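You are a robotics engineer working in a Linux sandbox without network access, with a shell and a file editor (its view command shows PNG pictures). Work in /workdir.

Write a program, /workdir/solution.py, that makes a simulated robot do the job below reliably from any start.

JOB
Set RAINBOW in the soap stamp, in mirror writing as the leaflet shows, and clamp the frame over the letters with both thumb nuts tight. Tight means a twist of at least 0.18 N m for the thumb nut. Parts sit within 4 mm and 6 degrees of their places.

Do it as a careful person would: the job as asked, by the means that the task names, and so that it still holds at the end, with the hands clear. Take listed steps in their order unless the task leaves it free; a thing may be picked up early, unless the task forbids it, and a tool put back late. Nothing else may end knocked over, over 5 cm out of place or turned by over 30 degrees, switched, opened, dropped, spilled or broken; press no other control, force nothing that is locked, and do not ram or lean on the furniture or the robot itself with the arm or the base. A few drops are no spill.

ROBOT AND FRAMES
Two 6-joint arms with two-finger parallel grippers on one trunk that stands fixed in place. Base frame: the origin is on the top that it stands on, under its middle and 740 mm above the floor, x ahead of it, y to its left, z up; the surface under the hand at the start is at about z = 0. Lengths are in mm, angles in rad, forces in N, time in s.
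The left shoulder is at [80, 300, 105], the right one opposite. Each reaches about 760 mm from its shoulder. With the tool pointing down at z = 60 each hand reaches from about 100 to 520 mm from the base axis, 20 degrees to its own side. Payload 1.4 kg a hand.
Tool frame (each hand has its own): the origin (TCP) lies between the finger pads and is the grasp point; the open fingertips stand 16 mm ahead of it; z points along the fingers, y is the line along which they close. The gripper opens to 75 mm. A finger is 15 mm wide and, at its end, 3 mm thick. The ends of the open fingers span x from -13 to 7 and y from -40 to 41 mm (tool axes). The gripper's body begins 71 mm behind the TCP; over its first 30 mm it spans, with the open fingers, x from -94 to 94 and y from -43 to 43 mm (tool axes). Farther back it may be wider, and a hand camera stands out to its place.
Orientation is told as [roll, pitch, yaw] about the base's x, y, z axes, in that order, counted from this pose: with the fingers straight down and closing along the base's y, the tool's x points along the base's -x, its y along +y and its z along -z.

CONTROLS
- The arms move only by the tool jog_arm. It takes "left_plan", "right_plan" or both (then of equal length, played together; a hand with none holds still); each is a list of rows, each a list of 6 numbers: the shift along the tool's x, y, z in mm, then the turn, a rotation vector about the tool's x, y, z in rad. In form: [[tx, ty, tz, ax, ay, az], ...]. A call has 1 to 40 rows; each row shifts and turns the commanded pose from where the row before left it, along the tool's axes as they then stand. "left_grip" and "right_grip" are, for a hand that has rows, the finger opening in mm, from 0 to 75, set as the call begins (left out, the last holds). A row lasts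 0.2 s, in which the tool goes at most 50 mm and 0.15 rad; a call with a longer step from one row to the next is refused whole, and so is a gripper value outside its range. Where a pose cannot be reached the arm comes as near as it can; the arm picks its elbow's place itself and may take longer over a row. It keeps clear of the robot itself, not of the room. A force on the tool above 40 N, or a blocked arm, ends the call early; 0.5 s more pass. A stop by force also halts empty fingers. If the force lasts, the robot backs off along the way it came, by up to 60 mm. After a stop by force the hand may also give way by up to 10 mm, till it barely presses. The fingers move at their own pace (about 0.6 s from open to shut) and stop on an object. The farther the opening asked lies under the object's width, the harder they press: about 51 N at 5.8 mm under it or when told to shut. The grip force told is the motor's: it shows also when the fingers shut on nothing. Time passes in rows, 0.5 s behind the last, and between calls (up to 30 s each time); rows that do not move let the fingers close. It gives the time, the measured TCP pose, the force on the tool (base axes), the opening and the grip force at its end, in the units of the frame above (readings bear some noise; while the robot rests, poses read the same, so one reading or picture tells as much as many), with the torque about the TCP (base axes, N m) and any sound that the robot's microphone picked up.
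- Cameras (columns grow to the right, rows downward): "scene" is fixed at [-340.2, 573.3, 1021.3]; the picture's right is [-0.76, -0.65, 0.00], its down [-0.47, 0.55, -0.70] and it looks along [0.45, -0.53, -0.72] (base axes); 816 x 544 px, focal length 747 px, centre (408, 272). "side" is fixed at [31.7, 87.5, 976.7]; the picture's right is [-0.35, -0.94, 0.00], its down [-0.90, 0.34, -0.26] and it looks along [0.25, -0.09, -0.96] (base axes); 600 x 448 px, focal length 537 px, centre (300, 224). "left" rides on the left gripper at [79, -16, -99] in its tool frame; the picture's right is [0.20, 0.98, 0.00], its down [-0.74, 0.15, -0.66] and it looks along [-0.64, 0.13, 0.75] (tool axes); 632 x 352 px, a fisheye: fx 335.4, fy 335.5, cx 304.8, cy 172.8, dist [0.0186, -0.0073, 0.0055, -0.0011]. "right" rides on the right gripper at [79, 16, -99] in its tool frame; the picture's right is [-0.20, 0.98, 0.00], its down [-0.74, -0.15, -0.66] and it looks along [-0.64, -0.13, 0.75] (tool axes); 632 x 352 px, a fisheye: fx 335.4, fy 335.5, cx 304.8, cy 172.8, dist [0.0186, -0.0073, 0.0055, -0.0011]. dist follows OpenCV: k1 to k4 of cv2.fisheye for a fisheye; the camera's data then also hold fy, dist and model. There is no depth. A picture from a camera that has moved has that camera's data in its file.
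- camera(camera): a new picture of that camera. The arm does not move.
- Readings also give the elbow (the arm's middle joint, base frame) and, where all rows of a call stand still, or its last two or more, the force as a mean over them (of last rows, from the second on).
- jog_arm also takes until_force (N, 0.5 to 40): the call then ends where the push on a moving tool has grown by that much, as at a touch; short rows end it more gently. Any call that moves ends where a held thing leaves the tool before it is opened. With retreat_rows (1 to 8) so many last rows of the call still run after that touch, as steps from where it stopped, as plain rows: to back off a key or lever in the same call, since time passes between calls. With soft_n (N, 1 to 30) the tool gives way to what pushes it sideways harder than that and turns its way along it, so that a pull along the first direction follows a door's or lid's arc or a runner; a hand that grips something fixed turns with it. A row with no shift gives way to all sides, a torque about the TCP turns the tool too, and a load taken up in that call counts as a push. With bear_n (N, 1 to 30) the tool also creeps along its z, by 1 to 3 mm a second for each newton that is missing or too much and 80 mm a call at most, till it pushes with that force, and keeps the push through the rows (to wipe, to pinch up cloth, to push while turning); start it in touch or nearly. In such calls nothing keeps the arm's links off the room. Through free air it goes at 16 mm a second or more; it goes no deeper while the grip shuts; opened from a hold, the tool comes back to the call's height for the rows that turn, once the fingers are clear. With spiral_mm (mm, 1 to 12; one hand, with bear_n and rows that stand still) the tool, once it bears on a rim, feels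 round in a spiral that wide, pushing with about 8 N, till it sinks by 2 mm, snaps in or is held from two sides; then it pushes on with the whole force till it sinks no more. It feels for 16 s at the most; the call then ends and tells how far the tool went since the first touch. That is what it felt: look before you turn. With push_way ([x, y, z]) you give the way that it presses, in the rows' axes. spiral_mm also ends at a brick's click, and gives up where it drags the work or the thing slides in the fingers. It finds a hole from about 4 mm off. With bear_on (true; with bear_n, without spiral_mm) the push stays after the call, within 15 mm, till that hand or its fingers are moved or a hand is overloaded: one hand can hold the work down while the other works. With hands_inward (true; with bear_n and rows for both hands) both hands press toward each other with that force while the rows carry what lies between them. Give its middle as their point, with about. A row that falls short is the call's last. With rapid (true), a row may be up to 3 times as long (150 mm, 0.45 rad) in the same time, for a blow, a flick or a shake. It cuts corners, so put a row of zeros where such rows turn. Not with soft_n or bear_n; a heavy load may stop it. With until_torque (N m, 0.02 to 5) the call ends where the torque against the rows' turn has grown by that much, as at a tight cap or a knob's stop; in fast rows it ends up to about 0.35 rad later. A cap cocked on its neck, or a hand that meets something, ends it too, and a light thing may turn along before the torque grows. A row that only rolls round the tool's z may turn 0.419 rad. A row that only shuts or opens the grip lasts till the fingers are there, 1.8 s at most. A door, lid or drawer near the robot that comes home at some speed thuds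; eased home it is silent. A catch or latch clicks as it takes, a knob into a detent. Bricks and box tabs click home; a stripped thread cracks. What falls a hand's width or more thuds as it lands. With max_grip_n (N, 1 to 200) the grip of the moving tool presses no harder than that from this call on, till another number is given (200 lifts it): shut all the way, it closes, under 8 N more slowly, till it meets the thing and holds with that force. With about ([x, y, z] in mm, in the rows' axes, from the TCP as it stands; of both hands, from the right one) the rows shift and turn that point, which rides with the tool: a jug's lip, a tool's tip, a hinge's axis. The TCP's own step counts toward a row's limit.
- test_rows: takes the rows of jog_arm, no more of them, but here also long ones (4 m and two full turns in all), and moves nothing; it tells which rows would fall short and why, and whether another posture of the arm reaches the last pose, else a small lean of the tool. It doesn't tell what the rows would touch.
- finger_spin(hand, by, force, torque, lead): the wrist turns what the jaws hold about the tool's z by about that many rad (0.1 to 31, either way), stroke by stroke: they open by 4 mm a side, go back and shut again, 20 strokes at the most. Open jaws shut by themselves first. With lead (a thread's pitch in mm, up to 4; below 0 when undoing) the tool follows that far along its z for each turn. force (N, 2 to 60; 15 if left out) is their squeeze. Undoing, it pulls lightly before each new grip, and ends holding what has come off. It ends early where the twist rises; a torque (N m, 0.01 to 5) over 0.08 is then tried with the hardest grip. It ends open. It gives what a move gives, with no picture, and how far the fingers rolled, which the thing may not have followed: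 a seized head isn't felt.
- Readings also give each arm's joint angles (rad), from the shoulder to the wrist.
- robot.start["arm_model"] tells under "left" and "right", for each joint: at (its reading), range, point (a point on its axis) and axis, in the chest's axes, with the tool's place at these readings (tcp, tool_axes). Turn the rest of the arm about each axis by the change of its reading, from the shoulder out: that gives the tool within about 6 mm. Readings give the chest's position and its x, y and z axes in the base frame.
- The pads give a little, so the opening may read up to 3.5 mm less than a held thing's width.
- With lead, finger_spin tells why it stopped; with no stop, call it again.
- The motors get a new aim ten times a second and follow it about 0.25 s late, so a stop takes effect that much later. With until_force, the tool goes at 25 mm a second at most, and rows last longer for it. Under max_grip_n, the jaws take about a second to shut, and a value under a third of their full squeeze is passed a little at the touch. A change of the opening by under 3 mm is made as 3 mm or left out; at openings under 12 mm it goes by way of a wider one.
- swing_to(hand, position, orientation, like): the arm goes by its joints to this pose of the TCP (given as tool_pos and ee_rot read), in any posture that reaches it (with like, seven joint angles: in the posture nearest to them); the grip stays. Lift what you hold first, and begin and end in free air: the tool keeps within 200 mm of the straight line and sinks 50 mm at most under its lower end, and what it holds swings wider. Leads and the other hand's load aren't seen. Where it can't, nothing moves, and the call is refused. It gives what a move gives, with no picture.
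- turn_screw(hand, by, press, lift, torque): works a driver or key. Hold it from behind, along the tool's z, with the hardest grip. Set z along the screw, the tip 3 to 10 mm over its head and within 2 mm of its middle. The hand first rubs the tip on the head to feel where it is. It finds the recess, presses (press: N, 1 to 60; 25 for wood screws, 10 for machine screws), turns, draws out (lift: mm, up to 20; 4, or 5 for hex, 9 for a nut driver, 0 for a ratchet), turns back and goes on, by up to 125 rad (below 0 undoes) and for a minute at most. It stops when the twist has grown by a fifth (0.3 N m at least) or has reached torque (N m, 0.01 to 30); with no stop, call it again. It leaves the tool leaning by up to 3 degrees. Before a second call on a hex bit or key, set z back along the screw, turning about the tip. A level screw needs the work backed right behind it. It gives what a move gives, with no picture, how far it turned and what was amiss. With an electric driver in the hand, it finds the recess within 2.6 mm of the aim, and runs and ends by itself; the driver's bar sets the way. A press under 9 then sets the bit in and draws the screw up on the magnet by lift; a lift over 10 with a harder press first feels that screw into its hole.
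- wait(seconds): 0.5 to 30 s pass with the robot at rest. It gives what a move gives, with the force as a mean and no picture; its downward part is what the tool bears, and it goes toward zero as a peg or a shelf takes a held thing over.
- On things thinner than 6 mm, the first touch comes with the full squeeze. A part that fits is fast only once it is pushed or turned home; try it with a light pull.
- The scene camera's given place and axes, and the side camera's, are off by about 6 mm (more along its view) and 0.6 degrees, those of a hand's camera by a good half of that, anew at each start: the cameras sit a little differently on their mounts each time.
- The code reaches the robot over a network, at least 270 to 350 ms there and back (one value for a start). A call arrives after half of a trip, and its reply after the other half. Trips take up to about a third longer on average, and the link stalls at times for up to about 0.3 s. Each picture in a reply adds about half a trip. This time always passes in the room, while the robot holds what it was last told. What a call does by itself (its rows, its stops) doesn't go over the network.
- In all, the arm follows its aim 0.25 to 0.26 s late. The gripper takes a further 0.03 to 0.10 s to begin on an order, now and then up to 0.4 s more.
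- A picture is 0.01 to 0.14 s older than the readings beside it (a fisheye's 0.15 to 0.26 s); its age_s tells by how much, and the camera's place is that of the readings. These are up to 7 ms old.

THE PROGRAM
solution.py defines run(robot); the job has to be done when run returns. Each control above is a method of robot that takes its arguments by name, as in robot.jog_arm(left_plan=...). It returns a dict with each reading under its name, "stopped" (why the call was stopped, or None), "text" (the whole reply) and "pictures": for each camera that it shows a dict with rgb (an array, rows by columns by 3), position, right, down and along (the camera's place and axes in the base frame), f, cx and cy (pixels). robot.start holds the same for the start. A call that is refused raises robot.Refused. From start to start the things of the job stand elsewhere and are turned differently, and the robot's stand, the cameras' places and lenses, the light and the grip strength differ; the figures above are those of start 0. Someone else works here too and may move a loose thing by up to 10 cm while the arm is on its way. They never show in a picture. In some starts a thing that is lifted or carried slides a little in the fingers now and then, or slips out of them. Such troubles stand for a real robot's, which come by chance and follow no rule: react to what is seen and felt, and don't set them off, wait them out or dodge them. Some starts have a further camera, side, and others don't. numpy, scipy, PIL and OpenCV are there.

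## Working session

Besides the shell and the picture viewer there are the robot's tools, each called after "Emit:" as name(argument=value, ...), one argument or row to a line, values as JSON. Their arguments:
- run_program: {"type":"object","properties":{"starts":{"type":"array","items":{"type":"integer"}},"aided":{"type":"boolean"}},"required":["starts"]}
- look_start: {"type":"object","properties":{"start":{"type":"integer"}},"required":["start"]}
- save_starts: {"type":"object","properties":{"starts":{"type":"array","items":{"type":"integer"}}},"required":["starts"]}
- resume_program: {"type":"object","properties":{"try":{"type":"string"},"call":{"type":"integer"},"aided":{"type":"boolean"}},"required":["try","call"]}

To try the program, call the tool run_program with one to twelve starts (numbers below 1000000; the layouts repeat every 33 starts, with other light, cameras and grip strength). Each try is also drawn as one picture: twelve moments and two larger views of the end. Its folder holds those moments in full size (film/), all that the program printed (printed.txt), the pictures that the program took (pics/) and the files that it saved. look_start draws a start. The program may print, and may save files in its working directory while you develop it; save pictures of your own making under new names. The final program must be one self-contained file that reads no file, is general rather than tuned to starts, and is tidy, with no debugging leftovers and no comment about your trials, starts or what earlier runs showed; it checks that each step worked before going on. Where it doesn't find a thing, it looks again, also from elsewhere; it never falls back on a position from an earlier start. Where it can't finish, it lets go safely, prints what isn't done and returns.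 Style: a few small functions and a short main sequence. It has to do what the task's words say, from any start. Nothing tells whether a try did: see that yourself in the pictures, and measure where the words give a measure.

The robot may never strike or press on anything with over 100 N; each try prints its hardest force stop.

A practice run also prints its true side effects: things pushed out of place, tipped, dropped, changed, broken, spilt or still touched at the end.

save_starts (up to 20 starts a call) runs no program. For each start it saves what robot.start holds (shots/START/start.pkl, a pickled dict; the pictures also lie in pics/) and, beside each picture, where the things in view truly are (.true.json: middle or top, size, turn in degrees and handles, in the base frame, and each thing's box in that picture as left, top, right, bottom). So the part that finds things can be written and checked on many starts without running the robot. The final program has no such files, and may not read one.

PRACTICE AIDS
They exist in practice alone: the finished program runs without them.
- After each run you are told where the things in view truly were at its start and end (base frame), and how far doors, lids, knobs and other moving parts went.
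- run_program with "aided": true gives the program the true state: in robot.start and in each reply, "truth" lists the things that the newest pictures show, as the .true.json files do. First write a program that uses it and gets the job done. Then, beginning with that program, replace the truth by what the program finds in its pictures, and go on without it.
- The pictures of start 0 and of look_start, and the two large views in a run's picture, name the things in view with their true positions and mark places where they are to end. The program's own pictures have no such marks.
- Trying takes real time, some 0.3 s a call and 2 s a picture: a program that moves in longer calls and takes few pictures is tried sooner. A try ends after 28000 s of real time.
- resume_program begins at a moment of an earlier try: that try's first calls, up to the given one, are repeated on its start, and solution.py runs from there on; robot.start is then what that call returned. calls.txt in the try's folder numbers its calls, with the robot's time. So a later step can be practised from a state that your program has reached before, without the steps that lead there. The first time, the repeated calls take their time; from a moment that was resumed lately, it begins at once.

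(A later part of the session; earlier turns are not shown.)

```bash
cd /workdir; ls; ls runs; wc -l src/*.py w/*.py; cat src/a_geo.py src/b_shape.py
```

```text
pics
runs
shots
solution.py
src
start0
w
003_start11
004_start0
005_start0
005_start3
006_start10
006_start14
006_start18
006_start3
007_start10
008_start10
008_start14
009_start10
   79 src/a_geo.py
  122 src/b_shape.py
  206 src/c_view.py
  164 src/d_arm.py
  182 src/e_world.py
  142 src/f_plan.py
   20 src/y_main.py
   57 src/z_debug.py
   31 w/acq.py
   28 w/arm0.py
   60 w/cal1.py
   21 w/cal2.py
   87 w/cal3.py
   24 w/cal4.py
  391 w/core.py
    4 w/crop.py
   22 w/fake.py
   62 w/fing.py
   38 w/kin.py
   18 w/lib.py
   12 w/lib0.py
   11 w/mont.py
   46 w/p1.py
   11 w/t.py
   13 w/truth.py
   72 w/vis0.py
 1923 total
import functools

import cv2
import numpy as np
from scipy.spatial import ConvexHull
from scipy.spatial.transform import Rotation

X, Y, Z = np.eye(3)
DEG = np.pi / 180


# ---------------------------------------------------------------- geometry

def pose(place=(0, 0, 0), turn=(0, 0, 0)):
    """4x4 poses from places and rotation vectors; leading axes broadcast."""
    place, turn = np.broadcast_arrays(np.asarray(place, float), np.asarray(turn, float))
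    out = np.zeros(place.shape[:-1] + (4, 4))
    out[..., :3, :3] = Rotation.from_rotvec(turn.reshape(-1, 3).copy()).as_matrix().reshape(turn.shape + (3,))
    out[..., :3, 3], out[..., 3, 3] = place, 1
    return out


def turn(axis, angle):
    return pose(turn=np.multiply.outer(angle, axis))


def twist(six):
    return pose(six[..., :3], six[..., 3:])


def untwist(m):
    return np.concatenate([m[..., :3, 3], Rotation.from_matrix(m[..., :3, :3]).as_rotvec()], -1)


def grid(*axes):
    return np.stack(np.meshgrid(*axes, indexing="ij"), -1).reshape(-1, len(axes)).astype(float)


def carry(m, points):
    return points @ np.swapaxes(m[..., :3, :3], -1, -2) + m[..., None, :3, 3]


def between(a, b, steps):
    """Poses on the straight way from a (left out) to b."""
    return a @ twist(np.linspace(0, 1, steps + 1)[1:, None] * untwist(inv(a) @ b))


inv, norm = np.linalg.inv, np.linalg.norm
DOWN = turn(Y, np.pi)


# ---------------------------------------------------------------- kinematics

LINKS = pose([(0, 0, 0), (20, 0, 0), (0, 0, 264), (-60, 0, 245), (0, 0, 74), (0, 0, 0), (44, 0, 166.25)])
AXES = [Z, Y, Y, Y, X, Z]
LOW, HIGH = np.array([(-2.5, -1.536, 0.35, -1.536, -1.536, -2.059), (2.5, 2.059, 3.054, 1.536, 1.536, 2.059)])


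def forward(q, joints=6):
    """The tool's pose in the arm's own frame, or that of one of its links."""
    m = np.eye(4)
    for i in range(joints):
        m = m @ LINKS[i] @ turn(AXES[i], q[..., i])
    return m @ LINKS[joints]


def inverse(m):
    """The joint angles for poses in the arm's own frame, elbow up."""
    x, y, z = np.moveaxis((m @ inv(LINKS[6]))[..., :3, 3], -1, 0)
    swing = np.arctan2(y, x)
    r = turn(Z, -swing) @ m
    pitch = np.arctan2(r[..., 0, 2], r[..., 2, 2]) % (2 * np.pi)
    out, up = np.hypot(x, y) - 20 - 74 * np.sin(pitch), z - 74 * np.cos(pitch)
    upper, fore = 264, np.hypot(60, 245)
    bend = np.arccos(np.clip((out ** 2 + up ** 2 - upper ** 2 - fore ** 2) / (2 * upper * fore), -1, 1))
    shoulder = np.arctan2(out, up) - np.arctan2(fore * np.sin(bend), upper + fore * np.cos(bend))
    elbow = bend + np.arctan2(60, 245)
    return np.stack([swing, shoulder, elbow, pitch - shoulder - elbow,
                     np.arcsin(np.clip(-r[..., 1, 2], -1, 1)), np.arctan2(r[..., 1, 0], r[..., 1, 1])], -1)


# ---------------------------------------------------------------- shapes

def box(x, y, low, high):
    return grid((-x / 2, x / 2), (-y / 2, y / 2), (low, high))


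def disc(radius, low, high, x=0, sides=16):
    angle, z = grid(np.arange(sides) * 2 * np.pi / sides, (low, high)).T
    return np.c_[x + radius * np.cos(angle), radius * np.sin(angle), z]


def unit(v):
    return v / (norm(v, axis=-1, keepdims=True) + 1e-12)


def depth(solid, points):
    """How far points lie outside a convex solid that is given by its planes."""
    return (points @ solid[:, :3].T + solid[:, 3]).max(-1)


def edge_samples(corners, step):
    """Rows of (point, tangent, normal of one face, normal of the other) along a convex solid's edges."""
    hull, rows = ConvexHull(corners), []
    for i, j in ((i, j) for i, near in enumerate(hull.neighbors) for j in near if i < j):
        left, right = hull.equations[[i, j], :3]
        a, b = corners[np.intersect1d(*hull.simplices[[i, j]])]
        count = max(1, round(norm(b - a) / step)) if left @ right < 0.999 else 0
        rows += [(a + (b - a) * (k + 0.75) / (count + 0.5), unit(b - a), left, right) for k in range(count)]
    return np.array(rows)


def face_samples(corners, step):
    """Rows of (point, normal) spread evenly over a convex solid."""
    hull = ConvexHull(corners)
    a, b, c = np.swapaxes(corners[hull.simplices], 0, 1)
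    share = np.cumsum(np.r_[0, norm(np.cross(b - a, c - a), axis=1) / 2 / step ** 2])
    n = np.arange(0.5, share[-1])
    face, part = np.divmod(np.interp(n, share, np.arange(len(share))), 1)
    k, u, v = face.astype(int), np.sqrt(part)[:, None], (n * 0.618 % 1)[:, None]
    return np.stack([a[k] + u * (b[k] - a[k] + v * (c[k] - b[k])), hull.equations[k, :3]], 1)


class Shape:
    """A rigid body of convex parts. `patches` paint the faces inside them in another colour."""

    def __init__(self, colour, parts, step, holes=(), patches=(), rests=(np.eye(4),), swivel=np.pi):
        planes = lambda corners: np.unique(ConvexHull(corners).equations.round(6), axis=0)
        self.colour, self.parts, self.step, self.corners = colour, parts, step, np.vstack(parts)
        self.swivel = swivel
        self.solids = [planes(part) for part in parts]
        self.middle = (self.corners.min(0) + self.corners.max(0)) / 2
        self.radius = norm(self.corners - self.middle, axis=1).max()
        self.skin = self.exposed([face_samples(part, step) for part in parts])
        self.outline = edge_samples(self.corners, step * 1.5)
        self.edges = self.exposed([edge_samples(part, min(step / 2, 4)) for part in parts])
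        for hole in holes:
            rim = edge_samples(hole, 3)
            rim[:, 2:] = np.where(abs(rim[:, 2:, 2:]) > 0.9, rim[:, 2:], 0)
            self.edges = np.vstack([self.edges, rim[rim[:, 2:, 2].any(1)]])
        self.paint = np.full(len(self.skin), COLOURS.index(colour))
        for other, patch in patches:
            self.paint[depth(planes(patch), self.skin[:, 0]) < 0.1] = COLOURS.index(other)
        self.rests = np.array([pose(-Z * carry(rest, self.corners)[:, 2].min()) @ rest for rest in rests])

    def exposed(self, samples):
        """Drops the samples of each part that touch another part."""
        return np.vstack([rows[np.all([(depth(solid, rows[:, 0]) > 0.05) | (i == j)
                                       for j, solid in enumerate(self.solids)], 0)] for i, rows in enumerate(samples)])


HUES = dict(red=(0.37, 0.275), orange=(0.235, 0.335), yellow=(0.075, 0.37), green=(-0.235, 0.18), teal=(-0.21, -0.06),
            blue=(-0.08, -0.21), purple=(0.12, -0.11), brass=(0.14, 0.32), wood=(0.06, 0.135), grey=(0, 0.035))
WOOD = np.float32([125, 98, 68])
COLOURS = [*HUES, "white", "black", "beech", "print"]

LETTERS = dict(R=("red", 13), A=("orange", 14), I=("yellow", 10), N=("green", 14), B=("teal", 13), O=("blue", 14),
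               W=("purple", 17))
TALL, FLOOR, DECK, POCKET, STUD, STUD_TOP = 29, 17, 22, 98, 88, 40


def block_shape(colour, width):
    rests = [np.eye(4), turn(X, np.pi)] + [turn(axis, side * angle * DEG) for axis, angle in ((Y, 90), (X, 100))
                                           for side in (1, -1)]
    return Shape(colour, [box(width, 20, 6, TALL), box(width, 28, 0, 6)], 3.6, rests=rests,
                 patches=[("white", box(20, 22, TALL, TALL + 1))])


def arch_shape(colour, span):
    ring = carry(pose(Z * 8) @ turn(X, np.pi / 2), disc(span / 2, -22.5, 22.5))
    return Shape(colour, [np.maximum(ring, (-span, -span, 0))], span / 9)


@functools.cache
def fingers(opening):
    """Both fingers in the tool's frame, from their cross-sections."""
    cuts = [(16, (-5, 4.2), (0, 2.2)), (8, (-13, 5.8), (0, 4.2)), (-10.4, (-29.3, 5.8), (0.9, 7.6)),
            (-50.4, (-65.3, 5.8), (3.4, 24.2))]
    cuts = [grid(x, y, [z]) + Y * opening / 2 for z, x, y in cuts]
    return Shape("black", [np.vstack(pair) * (1, side, 1) for pair in zip(cuts, cuts[1:]) for side in (1, -1)], 9)


@functools.cache
def hand_points(opening):
    """Points on the hand's outside in the tool's frame: fingers, their carriers, body, camera and wrist."""
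    parts = [box(96, opening + 80, -72, -52) - 42 * X, box(102, 94, -101, -72) - 43 * X,
             box(34, 66, -125, -86) + 80 * X, disc(38, -250, -101, -44, 8)]
    return np.vstack([fingers(opening).edges[:, 0]] + [edge_samples(part, 25)[:, 0] for part in parts] + parts)


WINDOW = box(99, 21.7, 0, 8)
STAMP = Shape("white", [box(210, 44, 0, DECK)] + [disc(2.7, DECK, STUD_TOP, x, 8) for x in (-STUD, STUD)], 11,
              holes=[box(POCKET, 29.2, FLOOR, DECK)])
FRAME = Shape("black", [box(204, 40, 0, 8)], 9, holes=[WINDOW], patches=[("wood", WINDOW)])
NUT = Shape("brass", [disc(12.5, 0, 12)], 3.6, patches=[("black", disc(2.5, 0, 12))])
RACK = Shape("beech", [box(216, 44, 0, 12)], 11)
LEAFLET = Shape("print", [np.vstack([box(193, 420, 0, 1), box(4, 420, 0, 265) + 37 * X])], 36, swivel=0.4)
PALM = Shape("black", [box(102, 150, -101, -54) - 43 * X], 40)
TRUNK = Shape("black", [disc(50, 0, 90), disc(30, 90, 600)], 60)
FOOT = Shape("black", [box(76, 204, 0, 4), disc(48, 4, 150)], 40)
MOULD = Shape("beech", [box(140, 92, 0, 30)], 14, patches=[("white", box(92, 46, 29, 31))])
```

```bash
cd /workdir; cat src/c_view.py src/d_arm.py
```

```text
# ---------------------------------------------------------------- pictures

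def colour_maps(rgb):
    """For each of COLOURS, how well each pixel fits it; the wooden top serves as the white balance."""
    def hue(image):
        r, g, b = np.moveaxis(image / (image.sum(-1, keepdims=True) + 6), -1, 0)
        return np.stack([(r - g) / 2 ** 0.5, (r + g - 2 * b) / 6 ** 0.5], -1)

    def ramp(value, start, end):
        return np.clip((value - start) / (end - start), 0, 1)

    rgb = cv2.GaussianBlur(rgb, (0, 0), 0.6)
    glare = ramp(rgb[..., 0], 238, 248) * ramp(rgb[..., 1] - rgb[..., 2], 20, 35)
    wood = np.float32((norm(hue(rgb) - HUES["wood"], axis=-1) < 0.055) & (rgb.sum(-1) > 110))[..., None]
    mean = ((rgb * wood).sum((0, 1)) + 1000 * WOOD) / (wood.sum() + 1000)
    top = (cv2.blur(rgb * wood, (91, 91)) + 0.05 * mean) / (cv2.blur(wood, (91, 91))[..., None] + 0.05)
    tint, light = hue(rgb * WOOD / mean), rgb.sum(-1) / top.sum(-1)
    centres = dict(HUES, wood=hue(top * WOOD / mean))
    far = np.array([((tint - np.float32(centre)) ** 2).sum(-1) for centre in centres.values()])
    maps = np.exp((far.min(0) - far) / 0.0015)
    maps = dict(zip(HUES, maps / maps.sum(0)))
    for name in ("brass", "yellow"):
        maps[name] = np.maximum(maps[name], glare)
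    maps["white"] = cv2.morphologyEx(maps["grey"] * ramp(light, 0.7, 1.1), cv2.MORPH_CLOSE, np.ones((3, 3)))
    maps["black"] = (maps["grey"] + maps["wood"] * ramp(light, 0.5, 0.35)) * ramp(light, 1.15, 0.85)
    maps["beech"] = maps["wood"] * ramp(light, 1.05, 1.2)
    ink = maps["white"] * cv2.morphologyEx(light, cv2.MORPH_BLACKHAT, np.ones((5, 5)))
    maps["print"] = maps["white"] * ramp(cv2.blur(ink, (41, 41)), 0.005, 0.015)
    return np.float32(list(maps.values()))


def camera_pose(picture):
    axes = np.transpose([picture["right"], picture["down"], picture["along"]])
    return pose(picture["position"], Rotation.from_matrix(axes).as_rotvec())


class View:
    """One picture. place(x) is the camera's pose for the estimator's state x."""

    def __init__(self, picture, place):
        self.rgb, self.place = np.float32(picture["rgb"]), place
        self.focal = np.array([picture["f"], picture.get("fy", picture["f"])])
        self.centre, self.bend = np.array([picture["cx"], picture["cy"]]), picture.get("dist")
        self.maps = colour_maps(self.rgb)
        self.rays = self.pixel_rays()
        self.free = np.pad(np.full(np.subtract(self.rays.shape[:2], 2), 1e4, np.float32), 1)
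        self.layers, self.near = {}, self.free

    def stretch(self, angle):
        return np.tan(angle.clip(0, 1.5)) if self.bend is None else angle * np.polyval([*self.bend[::-1], 1], angle ** 2)

    def project(self, points):
        off = np.hypot(points[..., :1], points[..., 1:2]) + 1e-9
        return points[..., :2] * (self.stretch(np.arctan2(off, points[..., 2:])) / off) * self.focal + self.centre

    def pixel_rays(self):
        """The line of sight of every second pixel."""
        flat = (np.stack(np.indices(self.rgb.shape[:2])[::-1, ::2, ::2], -1) + 0.5 - self.centre) / self.focal
        angles = np.linspace(0, 1.5, 400)
        angle = np.interp(norm(flat, axis=-1, keepdims=True), self.stretch(angles), angles)
        return np.float32(np.concatenate([unit(flat) * np.sin(angle), np.cos(angle)], -1))

    def pixels(self, points):
        """Rows and columns of points in the camera's frame, and whether nothing known hides them."""
        at = (self.project(points) + 0.5).astype(int)
        row, column = at[..., 1].clip(0, self.rgb.shape[0] - 1), at[..., 0].clip(0, self.rgb.shape[1] - 1)
        return row, column, np.einsum("...i,...i", points, points) < self.near[row // 2, column // 2] ** 2

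    def sample(self, at):
        flat = np.float32(at).reshape(len(at), -1, 2)
        return cv2.remap(self.rgb, flat, None, cv2.INTER_LINEAR).reshape(at.shape[:-1] + (3,))

    def draw(self, key, shape, place, margin):
        """Notes how far away a shape, grown by the margin, stands in each pixel."""
        layer = self.layers[key] = self.free.copy()
        for part, solid in zip(shape.parts, shape.solids):
            corners = carry(place, part)
            middle = corners.mean(0)
            sine = (norm(corners - middle, axis=1).max() + 2 * margin) / norm(middle)
            cone = self.rays @ unit(middle) > (np.sqrt(1 - sine ** 2) if sine < 1 else -1)
            hit = first_hit(solid @ inv(place) - (0, 0, 0, margin), np.zeros(3), self.rays[cone])
            layer[cone] = np.minimum(layer[cone], hit)

    def focus(self, key):
        """From now on, everything drawn but this counts as hiding what lies behind it."""
        self.near = np.min([self.free] + [layer for other, layer in self.layers.items() if other is not key], 0)


def first_hit(solid, eye, rays):
    """After how many of its lengths each ray from the eye enters a convex solid; inf if never."""
    rate = rays @ solid[:, :3].T + 1e-12
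    cross = -(solid[:, :3] @ eye + solid[:, 3]) / rate
    enter, leave = np.where(rate < 0, cross, 0).max(1), np.where(rate > 0, cross, np.inf).min(1)
    return np.where(enter < leave, enter, np.inf)


def faces(eye, points, normals):
    return eye @ normals.T - (points * normals).sum(1)


def match(view, shape, poses):
    """For poses in the camera's frame: how well the shape's colours fill its outline and stop there (-1 to 1),
    and the share of it that is in sight."""
    eye = inv(poses)[:, :3, 3]
    points, normals = np.swapaxes(shape.skin, 0, 1)
    facing = faces(eye, points, normals).clip(0)
    row, column, clear = view.pixels(carry(poses, points))
    seen = facing * clear
    inside = (seen * view.maps[shape.paint, row, column]).sum(1) / (seen.sum(1) + 1e-6)
    points, _, left, right = np.swapaxes(shape.outline, 0, 1)
    row, column, clear = view.pixels(carry(poses, points + (left + right) * shape.step * 0.5))
    brink = clear * (faces(eye, points, left) * faces(eye, points, right) < 0)
    outside = (brink * view.maps[COLOURS.index(shape.colour), row, column]).sum(1) / (brink.sum(1) + 1)
    return inside - outside, seen.sum(1) / (facing.sum(1) + 1e-6)


def merit(view, shape, poses):
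    fits = [match(view, shape, poses[i:i + 500]) for i in range(0, len(poses), 500)]
    return np.concatenate([fit * np.sqrt(share) for fit, share in fits])


def climb(view, shape, poses, vary, to_camera=np.eye(4), rounds=8, count=90):
    """The best fitting pose near the given ones, and its worth; vary(poses, random numbers) makes new ones."""
    for i in range(rounds + 1):
        worth = merit(view, shape, to_camera @ poses)
        best = poses[np.argsort(-worth)[:6]]
        poses = np.vstack([best, vary(best[np.arange(count) % len(best)], RANDOM.normal(0, 0.72 ** i, (count, 6)))])
    return best[0], worth.max()


def nudge(poses, six, shape):
    """Shifts poses and turns them about the shape's middle, in the axes that they are given in."""
    middles = carry(poses, shape.middle[None])[..., 0, :]
    return pose(middles + six[..., :3], six[..., 3:]) @ pose(-middles) @ poses


def resting(shape, spots, count):
    """Random resting poses with the shape's middle over one of the spots; it stands upright in many."""
    rests = shape.rests[RANDOM.integers(-2, len(shape.rests), count).clip(0)]
    turns = np.outer(RANDOM.uniform(-shape.swivel, shape.swivel, count), Z)
    centred = pose(-carry(rests, shape.middle[None])[:, 0] * (1, 1, 0)) @ rests
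    return pose(spots[RANDOM.integers(len(spots), size=count)], turns) @ centred


def search(view, camera, shape, spots, count=4):
    """The best fitting resting poses of a shape over the given spots of the top, with their worth."""
    to_camera, small, found = inv(camera), shape.radius < 60, []
    shows = cv2.dilate(view.maps[COLOURS.index(shape.colour)], np.ones((5, 5) if small else (15, 15)))
    row, column, clear = view.pixels(carry(to_camera, spots + Z * shape.middle[2]))
    spots = spots[shows[row, column] * clear > 0.5]
    if not len(spots):
        return found
    poses = resting(shape, spots, int(np.clip(len(spots) * 12, 1500, 12000 if small else 8000 * shape.swivel)))
    poses = poses[np.argsort(-merit(view, shape, to_camera @ poses))]
    steps = shape.step * np.array([1, 1, 0, 0, 0, 1.5 / shape.radius])
    while len(poses) and len(found) < count:
        middles = carry(poses, shape.middle[None])[:, 0]
        close = norm(middles - middles[0], axis=1) < max(25, shape.radius * 0.6)
        found.append(climb(view, shape, poses[close][:6], lambda m, six: nudge(m, six * steps, shape), to_camera))
        poses = poses[~close]
    return sorted(found, key=lambda item: -item[1])


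def visible_edges(view, shape, place, height):
    """Points and tangents of the edges that show with the shape at this place in the camera's frame.
    height(points) tells how far its points lie over the top, which hides the lowest edges."""
    eye = inv(place)[:3, 3]
    points, tangents, left, right = np.swapaxes(shape.edges, 0, 1)
    one, other = faces(eye, points, left) > 0, faces(eye, points, right) > 0
    keep = np.where((left * right).sum(1) > 0.6, one != other, one | other) & (height(points) > 2.5)
    keep &= view.pixels(carry(place, points))[2]
    for solid in shape.solids:
        keep &= first_hit(solid + (0, 0, 0, 0.3), eye, points - eye) > 1
    return points[keep], tangents[keep]


def edge_offsets(view, at, across, reach):
    """How far from each pixel, along its normal, the nearest clear edge lies, and how strong it is."""
    offsets = np.arange(-reach - 1.5, reach + 1.6, 0.5)
    along = np.multiply.outer([-1.2, 0, 1.2], across[:, ::-1] * (1, -1))
    strips = view.sample(at[:, None, None] + offsets[:, None, None] * across[:, None, None] + along.swapaxes(0, 1)[:, None])
    level = strips.mean(2) @ np.array([(0.58, 0.58, 0.58), (1.4, -1.4, 0), (0.8, 0.8, -1.6)]).T
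    slope = level[:, 3:-1] - level[:, 1:-3] + (level[:, 4:] - level[:, :-4]) / 2
    strength = norm(slope, axis=-1) / np.sqrt(level[:, 2:-2, 0] + 30)
    before, here, after, offsets = strength[:, :-2], strength[:, 1:-1], strength[:, 2:], offsets[3:-3]
    peak = here * ((here >= before) & (here > after))
    best = np.arange(len(at)), (np.minimum(peak, 3 + peak / 5) * np.exp(-(offsets / reach) ** 2)).argmax(1)
    fine = (before - after)[best] / ((before + after - 2 * here)[best] - 1e-9)
    return offsets[best[1]] + fine.clip(-1, 1) / 4, peak[best]


def edge_terms(view, shape, place, points, tangents, reach):
    """The normal equations for the twist that lays these edge points on the picture's edges, and the share
    of them that lie on one."""
    at = view.project(carry(place, points))
    across = unit(view.project(carry(place, points + tangents * 0.1)) - at)[:, ::-1] * (-1, 1)
    offset, strength = edge_offsets(view, at, across, reach)
    rate = ((view.project(carry(place @ twist(np.eye(6) * 1e-3), points)) - at) * across).sum(-1) * 1e3
    weight = (strength / 2 - 0.3).clip(0, 1) / (1 + (3 * offset / reach) ** 2)
    weight *= 4 * min(1, 40 / (weight.sum() + 1e-9))
    return rate * weight @ rate.T, rate @ (weight * offset), np.mean((strength > 1) & (abs(offset) < 0.9))


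RANDOM = np.random.default_rng(0)


# ---------------------------------------------------------------- belief and arms

class Trouble(Exception):
    """A step did not work out."""


class Belief:
    """One Gaussian over all that is not known exactly (a Kalman filter), in parts of six numbers."""

    def __init__(self):
        self.x, self.cov = np.zeros(0), np.zeros((0, 0))

    def add(self, sigma):
        self.x, self.cov = np.pad(self.x, (0, 6)), np.pad(self.cov, (0, 6))
        part = slice(len(self.x) - 6, len(self.x))
        self.reset(part, sigma)
        return part

    def reset(self, part, sigma, keep=0.0):
        self.x[part] *= keep
        self.cov[part] *= keep
        self.cov[:, part] *= keep
        self.cov[part, part] += (1 - keep ** 2) * np.diag(np.square(sigma))

    def linearise(self, place, x):
        places = place(x + np.eye(len(x) + 1, len(x)) * 1e-4)
        return places[-1], untwist(inv(places[-1]) @ places[:-1]).T * 1e4

    def weigh(self, x, rate, firmness, pull):
        """The state and covariance after a measurement with these normal equations, linearised at x,
        and how surprising it is."""
        spread = rate @ self.cov @ rate.T
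        mix = inv(np.eye(6) + firmness @ spread)
        push, gain = mix @ (pull + firmness @ rate @ (x - self.x)), self.cov @ rate.T
        cov = self.cov - gain @ mix @ firmness @ gain.T
        return self.x + gain @ push, (cov + cov.T) / 2, push @ spread @ push


FRICTION = np.array([9, 18, 18, 19, 20, 16]) * 1e-3    # how far each joint trails its aim
BACKLASH = np.array([3.5, 1.7, 0, 2.6, 2.6, 1.7]) * 1e-3
SAG = np.array([0, 4, 2, 0, 0, 0]) * 1e-3
JITTER = np.array([1, 1, 1, 1.5, 1.5, 1.5]) * 1e-3


class Arm:
    """Moves an arm by its true pose: the readings, corrected by errors that the belief learns from pictures."""

    def __init__(self, robot, side, belief):
        self.robot, self.side, self.belief = robot, side, belief
        self.sign = 1 if side == "right" else -1
        self.base = pose((60, -300 * self.sign, 105))
        self.offsets = belief.add(np.array([1.5, 2, 2.5, 3.5, 3.5, 3.5]) * DEG)
        self.footing = belief.add([4, 4, 4, DEG, DEG, DEG])
        self.lens = belief.add([2.5, 2.5, 4.5, 0.003, 0.003, 0.003])
        self.jitter = belief.add(JITTER)
        self.aim, self.adrift, self.held = None, True, None
        self.read(robot.start)
        self.mount = inv(self.base @ forward(self.q)) @ camera_pose(robot.start["pictures"][side])

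    def read(self, reply):
        self.reply, self.opening = reply, reply[self.side + "_opening"]
        turned = Rotation.from_euler("xyz", reply[self.side + "_ee_rot"]).as_rotvec()
        self.locate(pose(reply[self.side + "_tool_pos"], turned) @ DOWN)

    def locate(self, reading):
        q = inverse(inv(self.base) @ reading)
        self.aim = q if self.aim is None else self.aim
        self.q = q - BACKLASH * np.tanh((self.aim - q) / 0.006)

    def tool(self, q=None, x=None):
        q, x = self.q if q is None else q, self.belief.x if x is None else x
        return self.base @ twist(x[..., self.footing]) @ forward(q + x[..., self.offsets] + x[..., self.jitter])

    def solve(self, places):
        x = self.belief.x
        return inverse(inv(self.base @ twist(x[self.footing])) @ places) - x[self.offsets] - x[self.jitter]

    def leeway(self, q):
        """How far joint angles stay within their limits, with room for the aim to lead them."""
        return np.minimum(q - LOW, HIGH - q).min(-1) - 0.03

    def raised(self, places, heights):
        """Joint angles for poses lifted straight up; the tool leans outward where the wrist needs that."""
        places = pose(np.multiply.outer(heights, Z)) @ places
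        for _ in range(10):
            q = self.solve(places)
            over = np.maximum(q[..., 3] - HIGH[3] + 0.05, 0)[..., None]
            if over.max() < 0.005:
                break
            lean = np.stack([np.sin(q[..., 0]), -np.cos(q[..., 0]), 0 * q[..., 0]], -1) * np.minimum(over * 0.4, 0.15)
            places = pose(places[..., :3, 3], lean) @ pose(-places[..., :3, 3]) @ places
        return q

    def rows(self, aims):
        """Rows for jog_arm that lead through these joint aims."""
        aims = np.vstack([self.aim, aims])
        counts = np.ceil(abs(np.diff(aims, axis=0)) @ (0.55, 0.55, 0.5, 0.3, 0.25, 0.1) / 0.045
                         + 1e-6).clip(np.ceil(abs(np.diff(aims, axis=0)).sum(1) / 0.145))
        places = forward(np.vstack([aims[:1]] + [np.linspace(a, b, int(n) + 1)[1:] for a, b, n in zip(aims, aims[1:], counts)]))
        return untwist(inv(places[:-1]) @ places[1:]).tolist()

    def play(self, aims, rest=2, grip=None, **options):
        aims = np.clip(aims, LOW + 0.003, HIGH - 0.003)
        rows = self.rows(aims) + [[0] * 6] * rest
        if grip is not None:
            options[self.side + "_grip"] = float(np.clip(grip, 0, 75))
        self.aim = aims[-1]
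        for i in range(0, len(rows), 40):
            reply = self.robot.jog_arm(**{self.side + "_plan": rows[i:i + 40]}, **options)
            if reply["stopped"] or "short by" in reply["text"]:
                self.resume(reply)
                raise Trouble(f"the {self.side} arm was stopped: {reply['stopped'] or 'out of reach'}")
        self.read(reply)

    def resume(self, reply):
        """Takes up a reply after which the arm's aim is known only roughly."""
        self.aim, self.adrift = None, True
        self.read(reply)

    def realign(self):
        """In free air: sets the aim to a known value again."""
        q, s = np.clip(self.q, LOW + 0.03, HIGH - 0.03), self.sign
        place = self.base @ forward(q)
        reply = self.robot.swing_to(hand=self.side, position=place[:3, 3].tolist(),
                                    orientation=Rotation.from_matrix((place @ DOWN)[:3, :3]).as_euler("xyz").tolist(),
                                    like=[s * q[0], q[1], 0, q[2], q[3], np.pi / 2 + s * q[4], s * q[5]])
        self.aim, self.adrift = q, False
        self.read(reply)

    def follow(self, path, **options):
        """Leads the joints along a path, with each aim ahead of it by the joint's friction."""
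        lead, aims, band = self.aim + SAG - self.q, [], FRICTION + BACKLASH
        for before, q in zip(np.vstack([self.q, path]), path):
            lead = np.clip(lead + 15 * (q - before), -band, band)
            aims.append(q + lead - SAG)
        self.play(aims, **options)

    def glide(self, *places, step=4, **options):
        """Moves the tool in straight lines through the poses, about step mm a row."""
        ways = [between(a, b, 1 + int(norm(untwist(inv(a) @ b) * (1, 1, 1, 60, 60, 60)) / step))
                for a, b in zip((self.tool(), *places), places)]
        self.follow(self.solve(np.vstack(ways)), **options)

    def settle(self, place, tries=2):
        """Comes to rest at a pose exactly: a fading shake frees the joints from their friction."""
        shake = np.outer(np.repeat(np.linspace(1.5, 0.6, 8) * (-1) ** np.arange(8), 2), FRICTION * (1, 1, -1, 1, 1, 1))
        aim = self.solve(place) - SAG
        for _ in range(tries):
            self.play(np.vstack([aim + shake, aim]))
            if norm((self.tool() - place)[:3, 3]) < 0.7:
                break
            aim = aim + 0.8 * (self.solve(place) - self.q)

    def grip(self, opening, force=200):
        self.play([self.aim], rest=3, grip=opening, max_grip_n=force)

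    def view(self):
        picture = self.robot.camera(camera=self.side)["pictures"][self.side]
        self.locate(camera_pose(picture) @ inv(self.mount))
        self.belief.reset(self.jitter, JITTER, keep=0.6)
        q = self.q
        return View(picture, lambda x: self.tool(q, x) @ self.mount @ twist(x[..., self.lens]))
```

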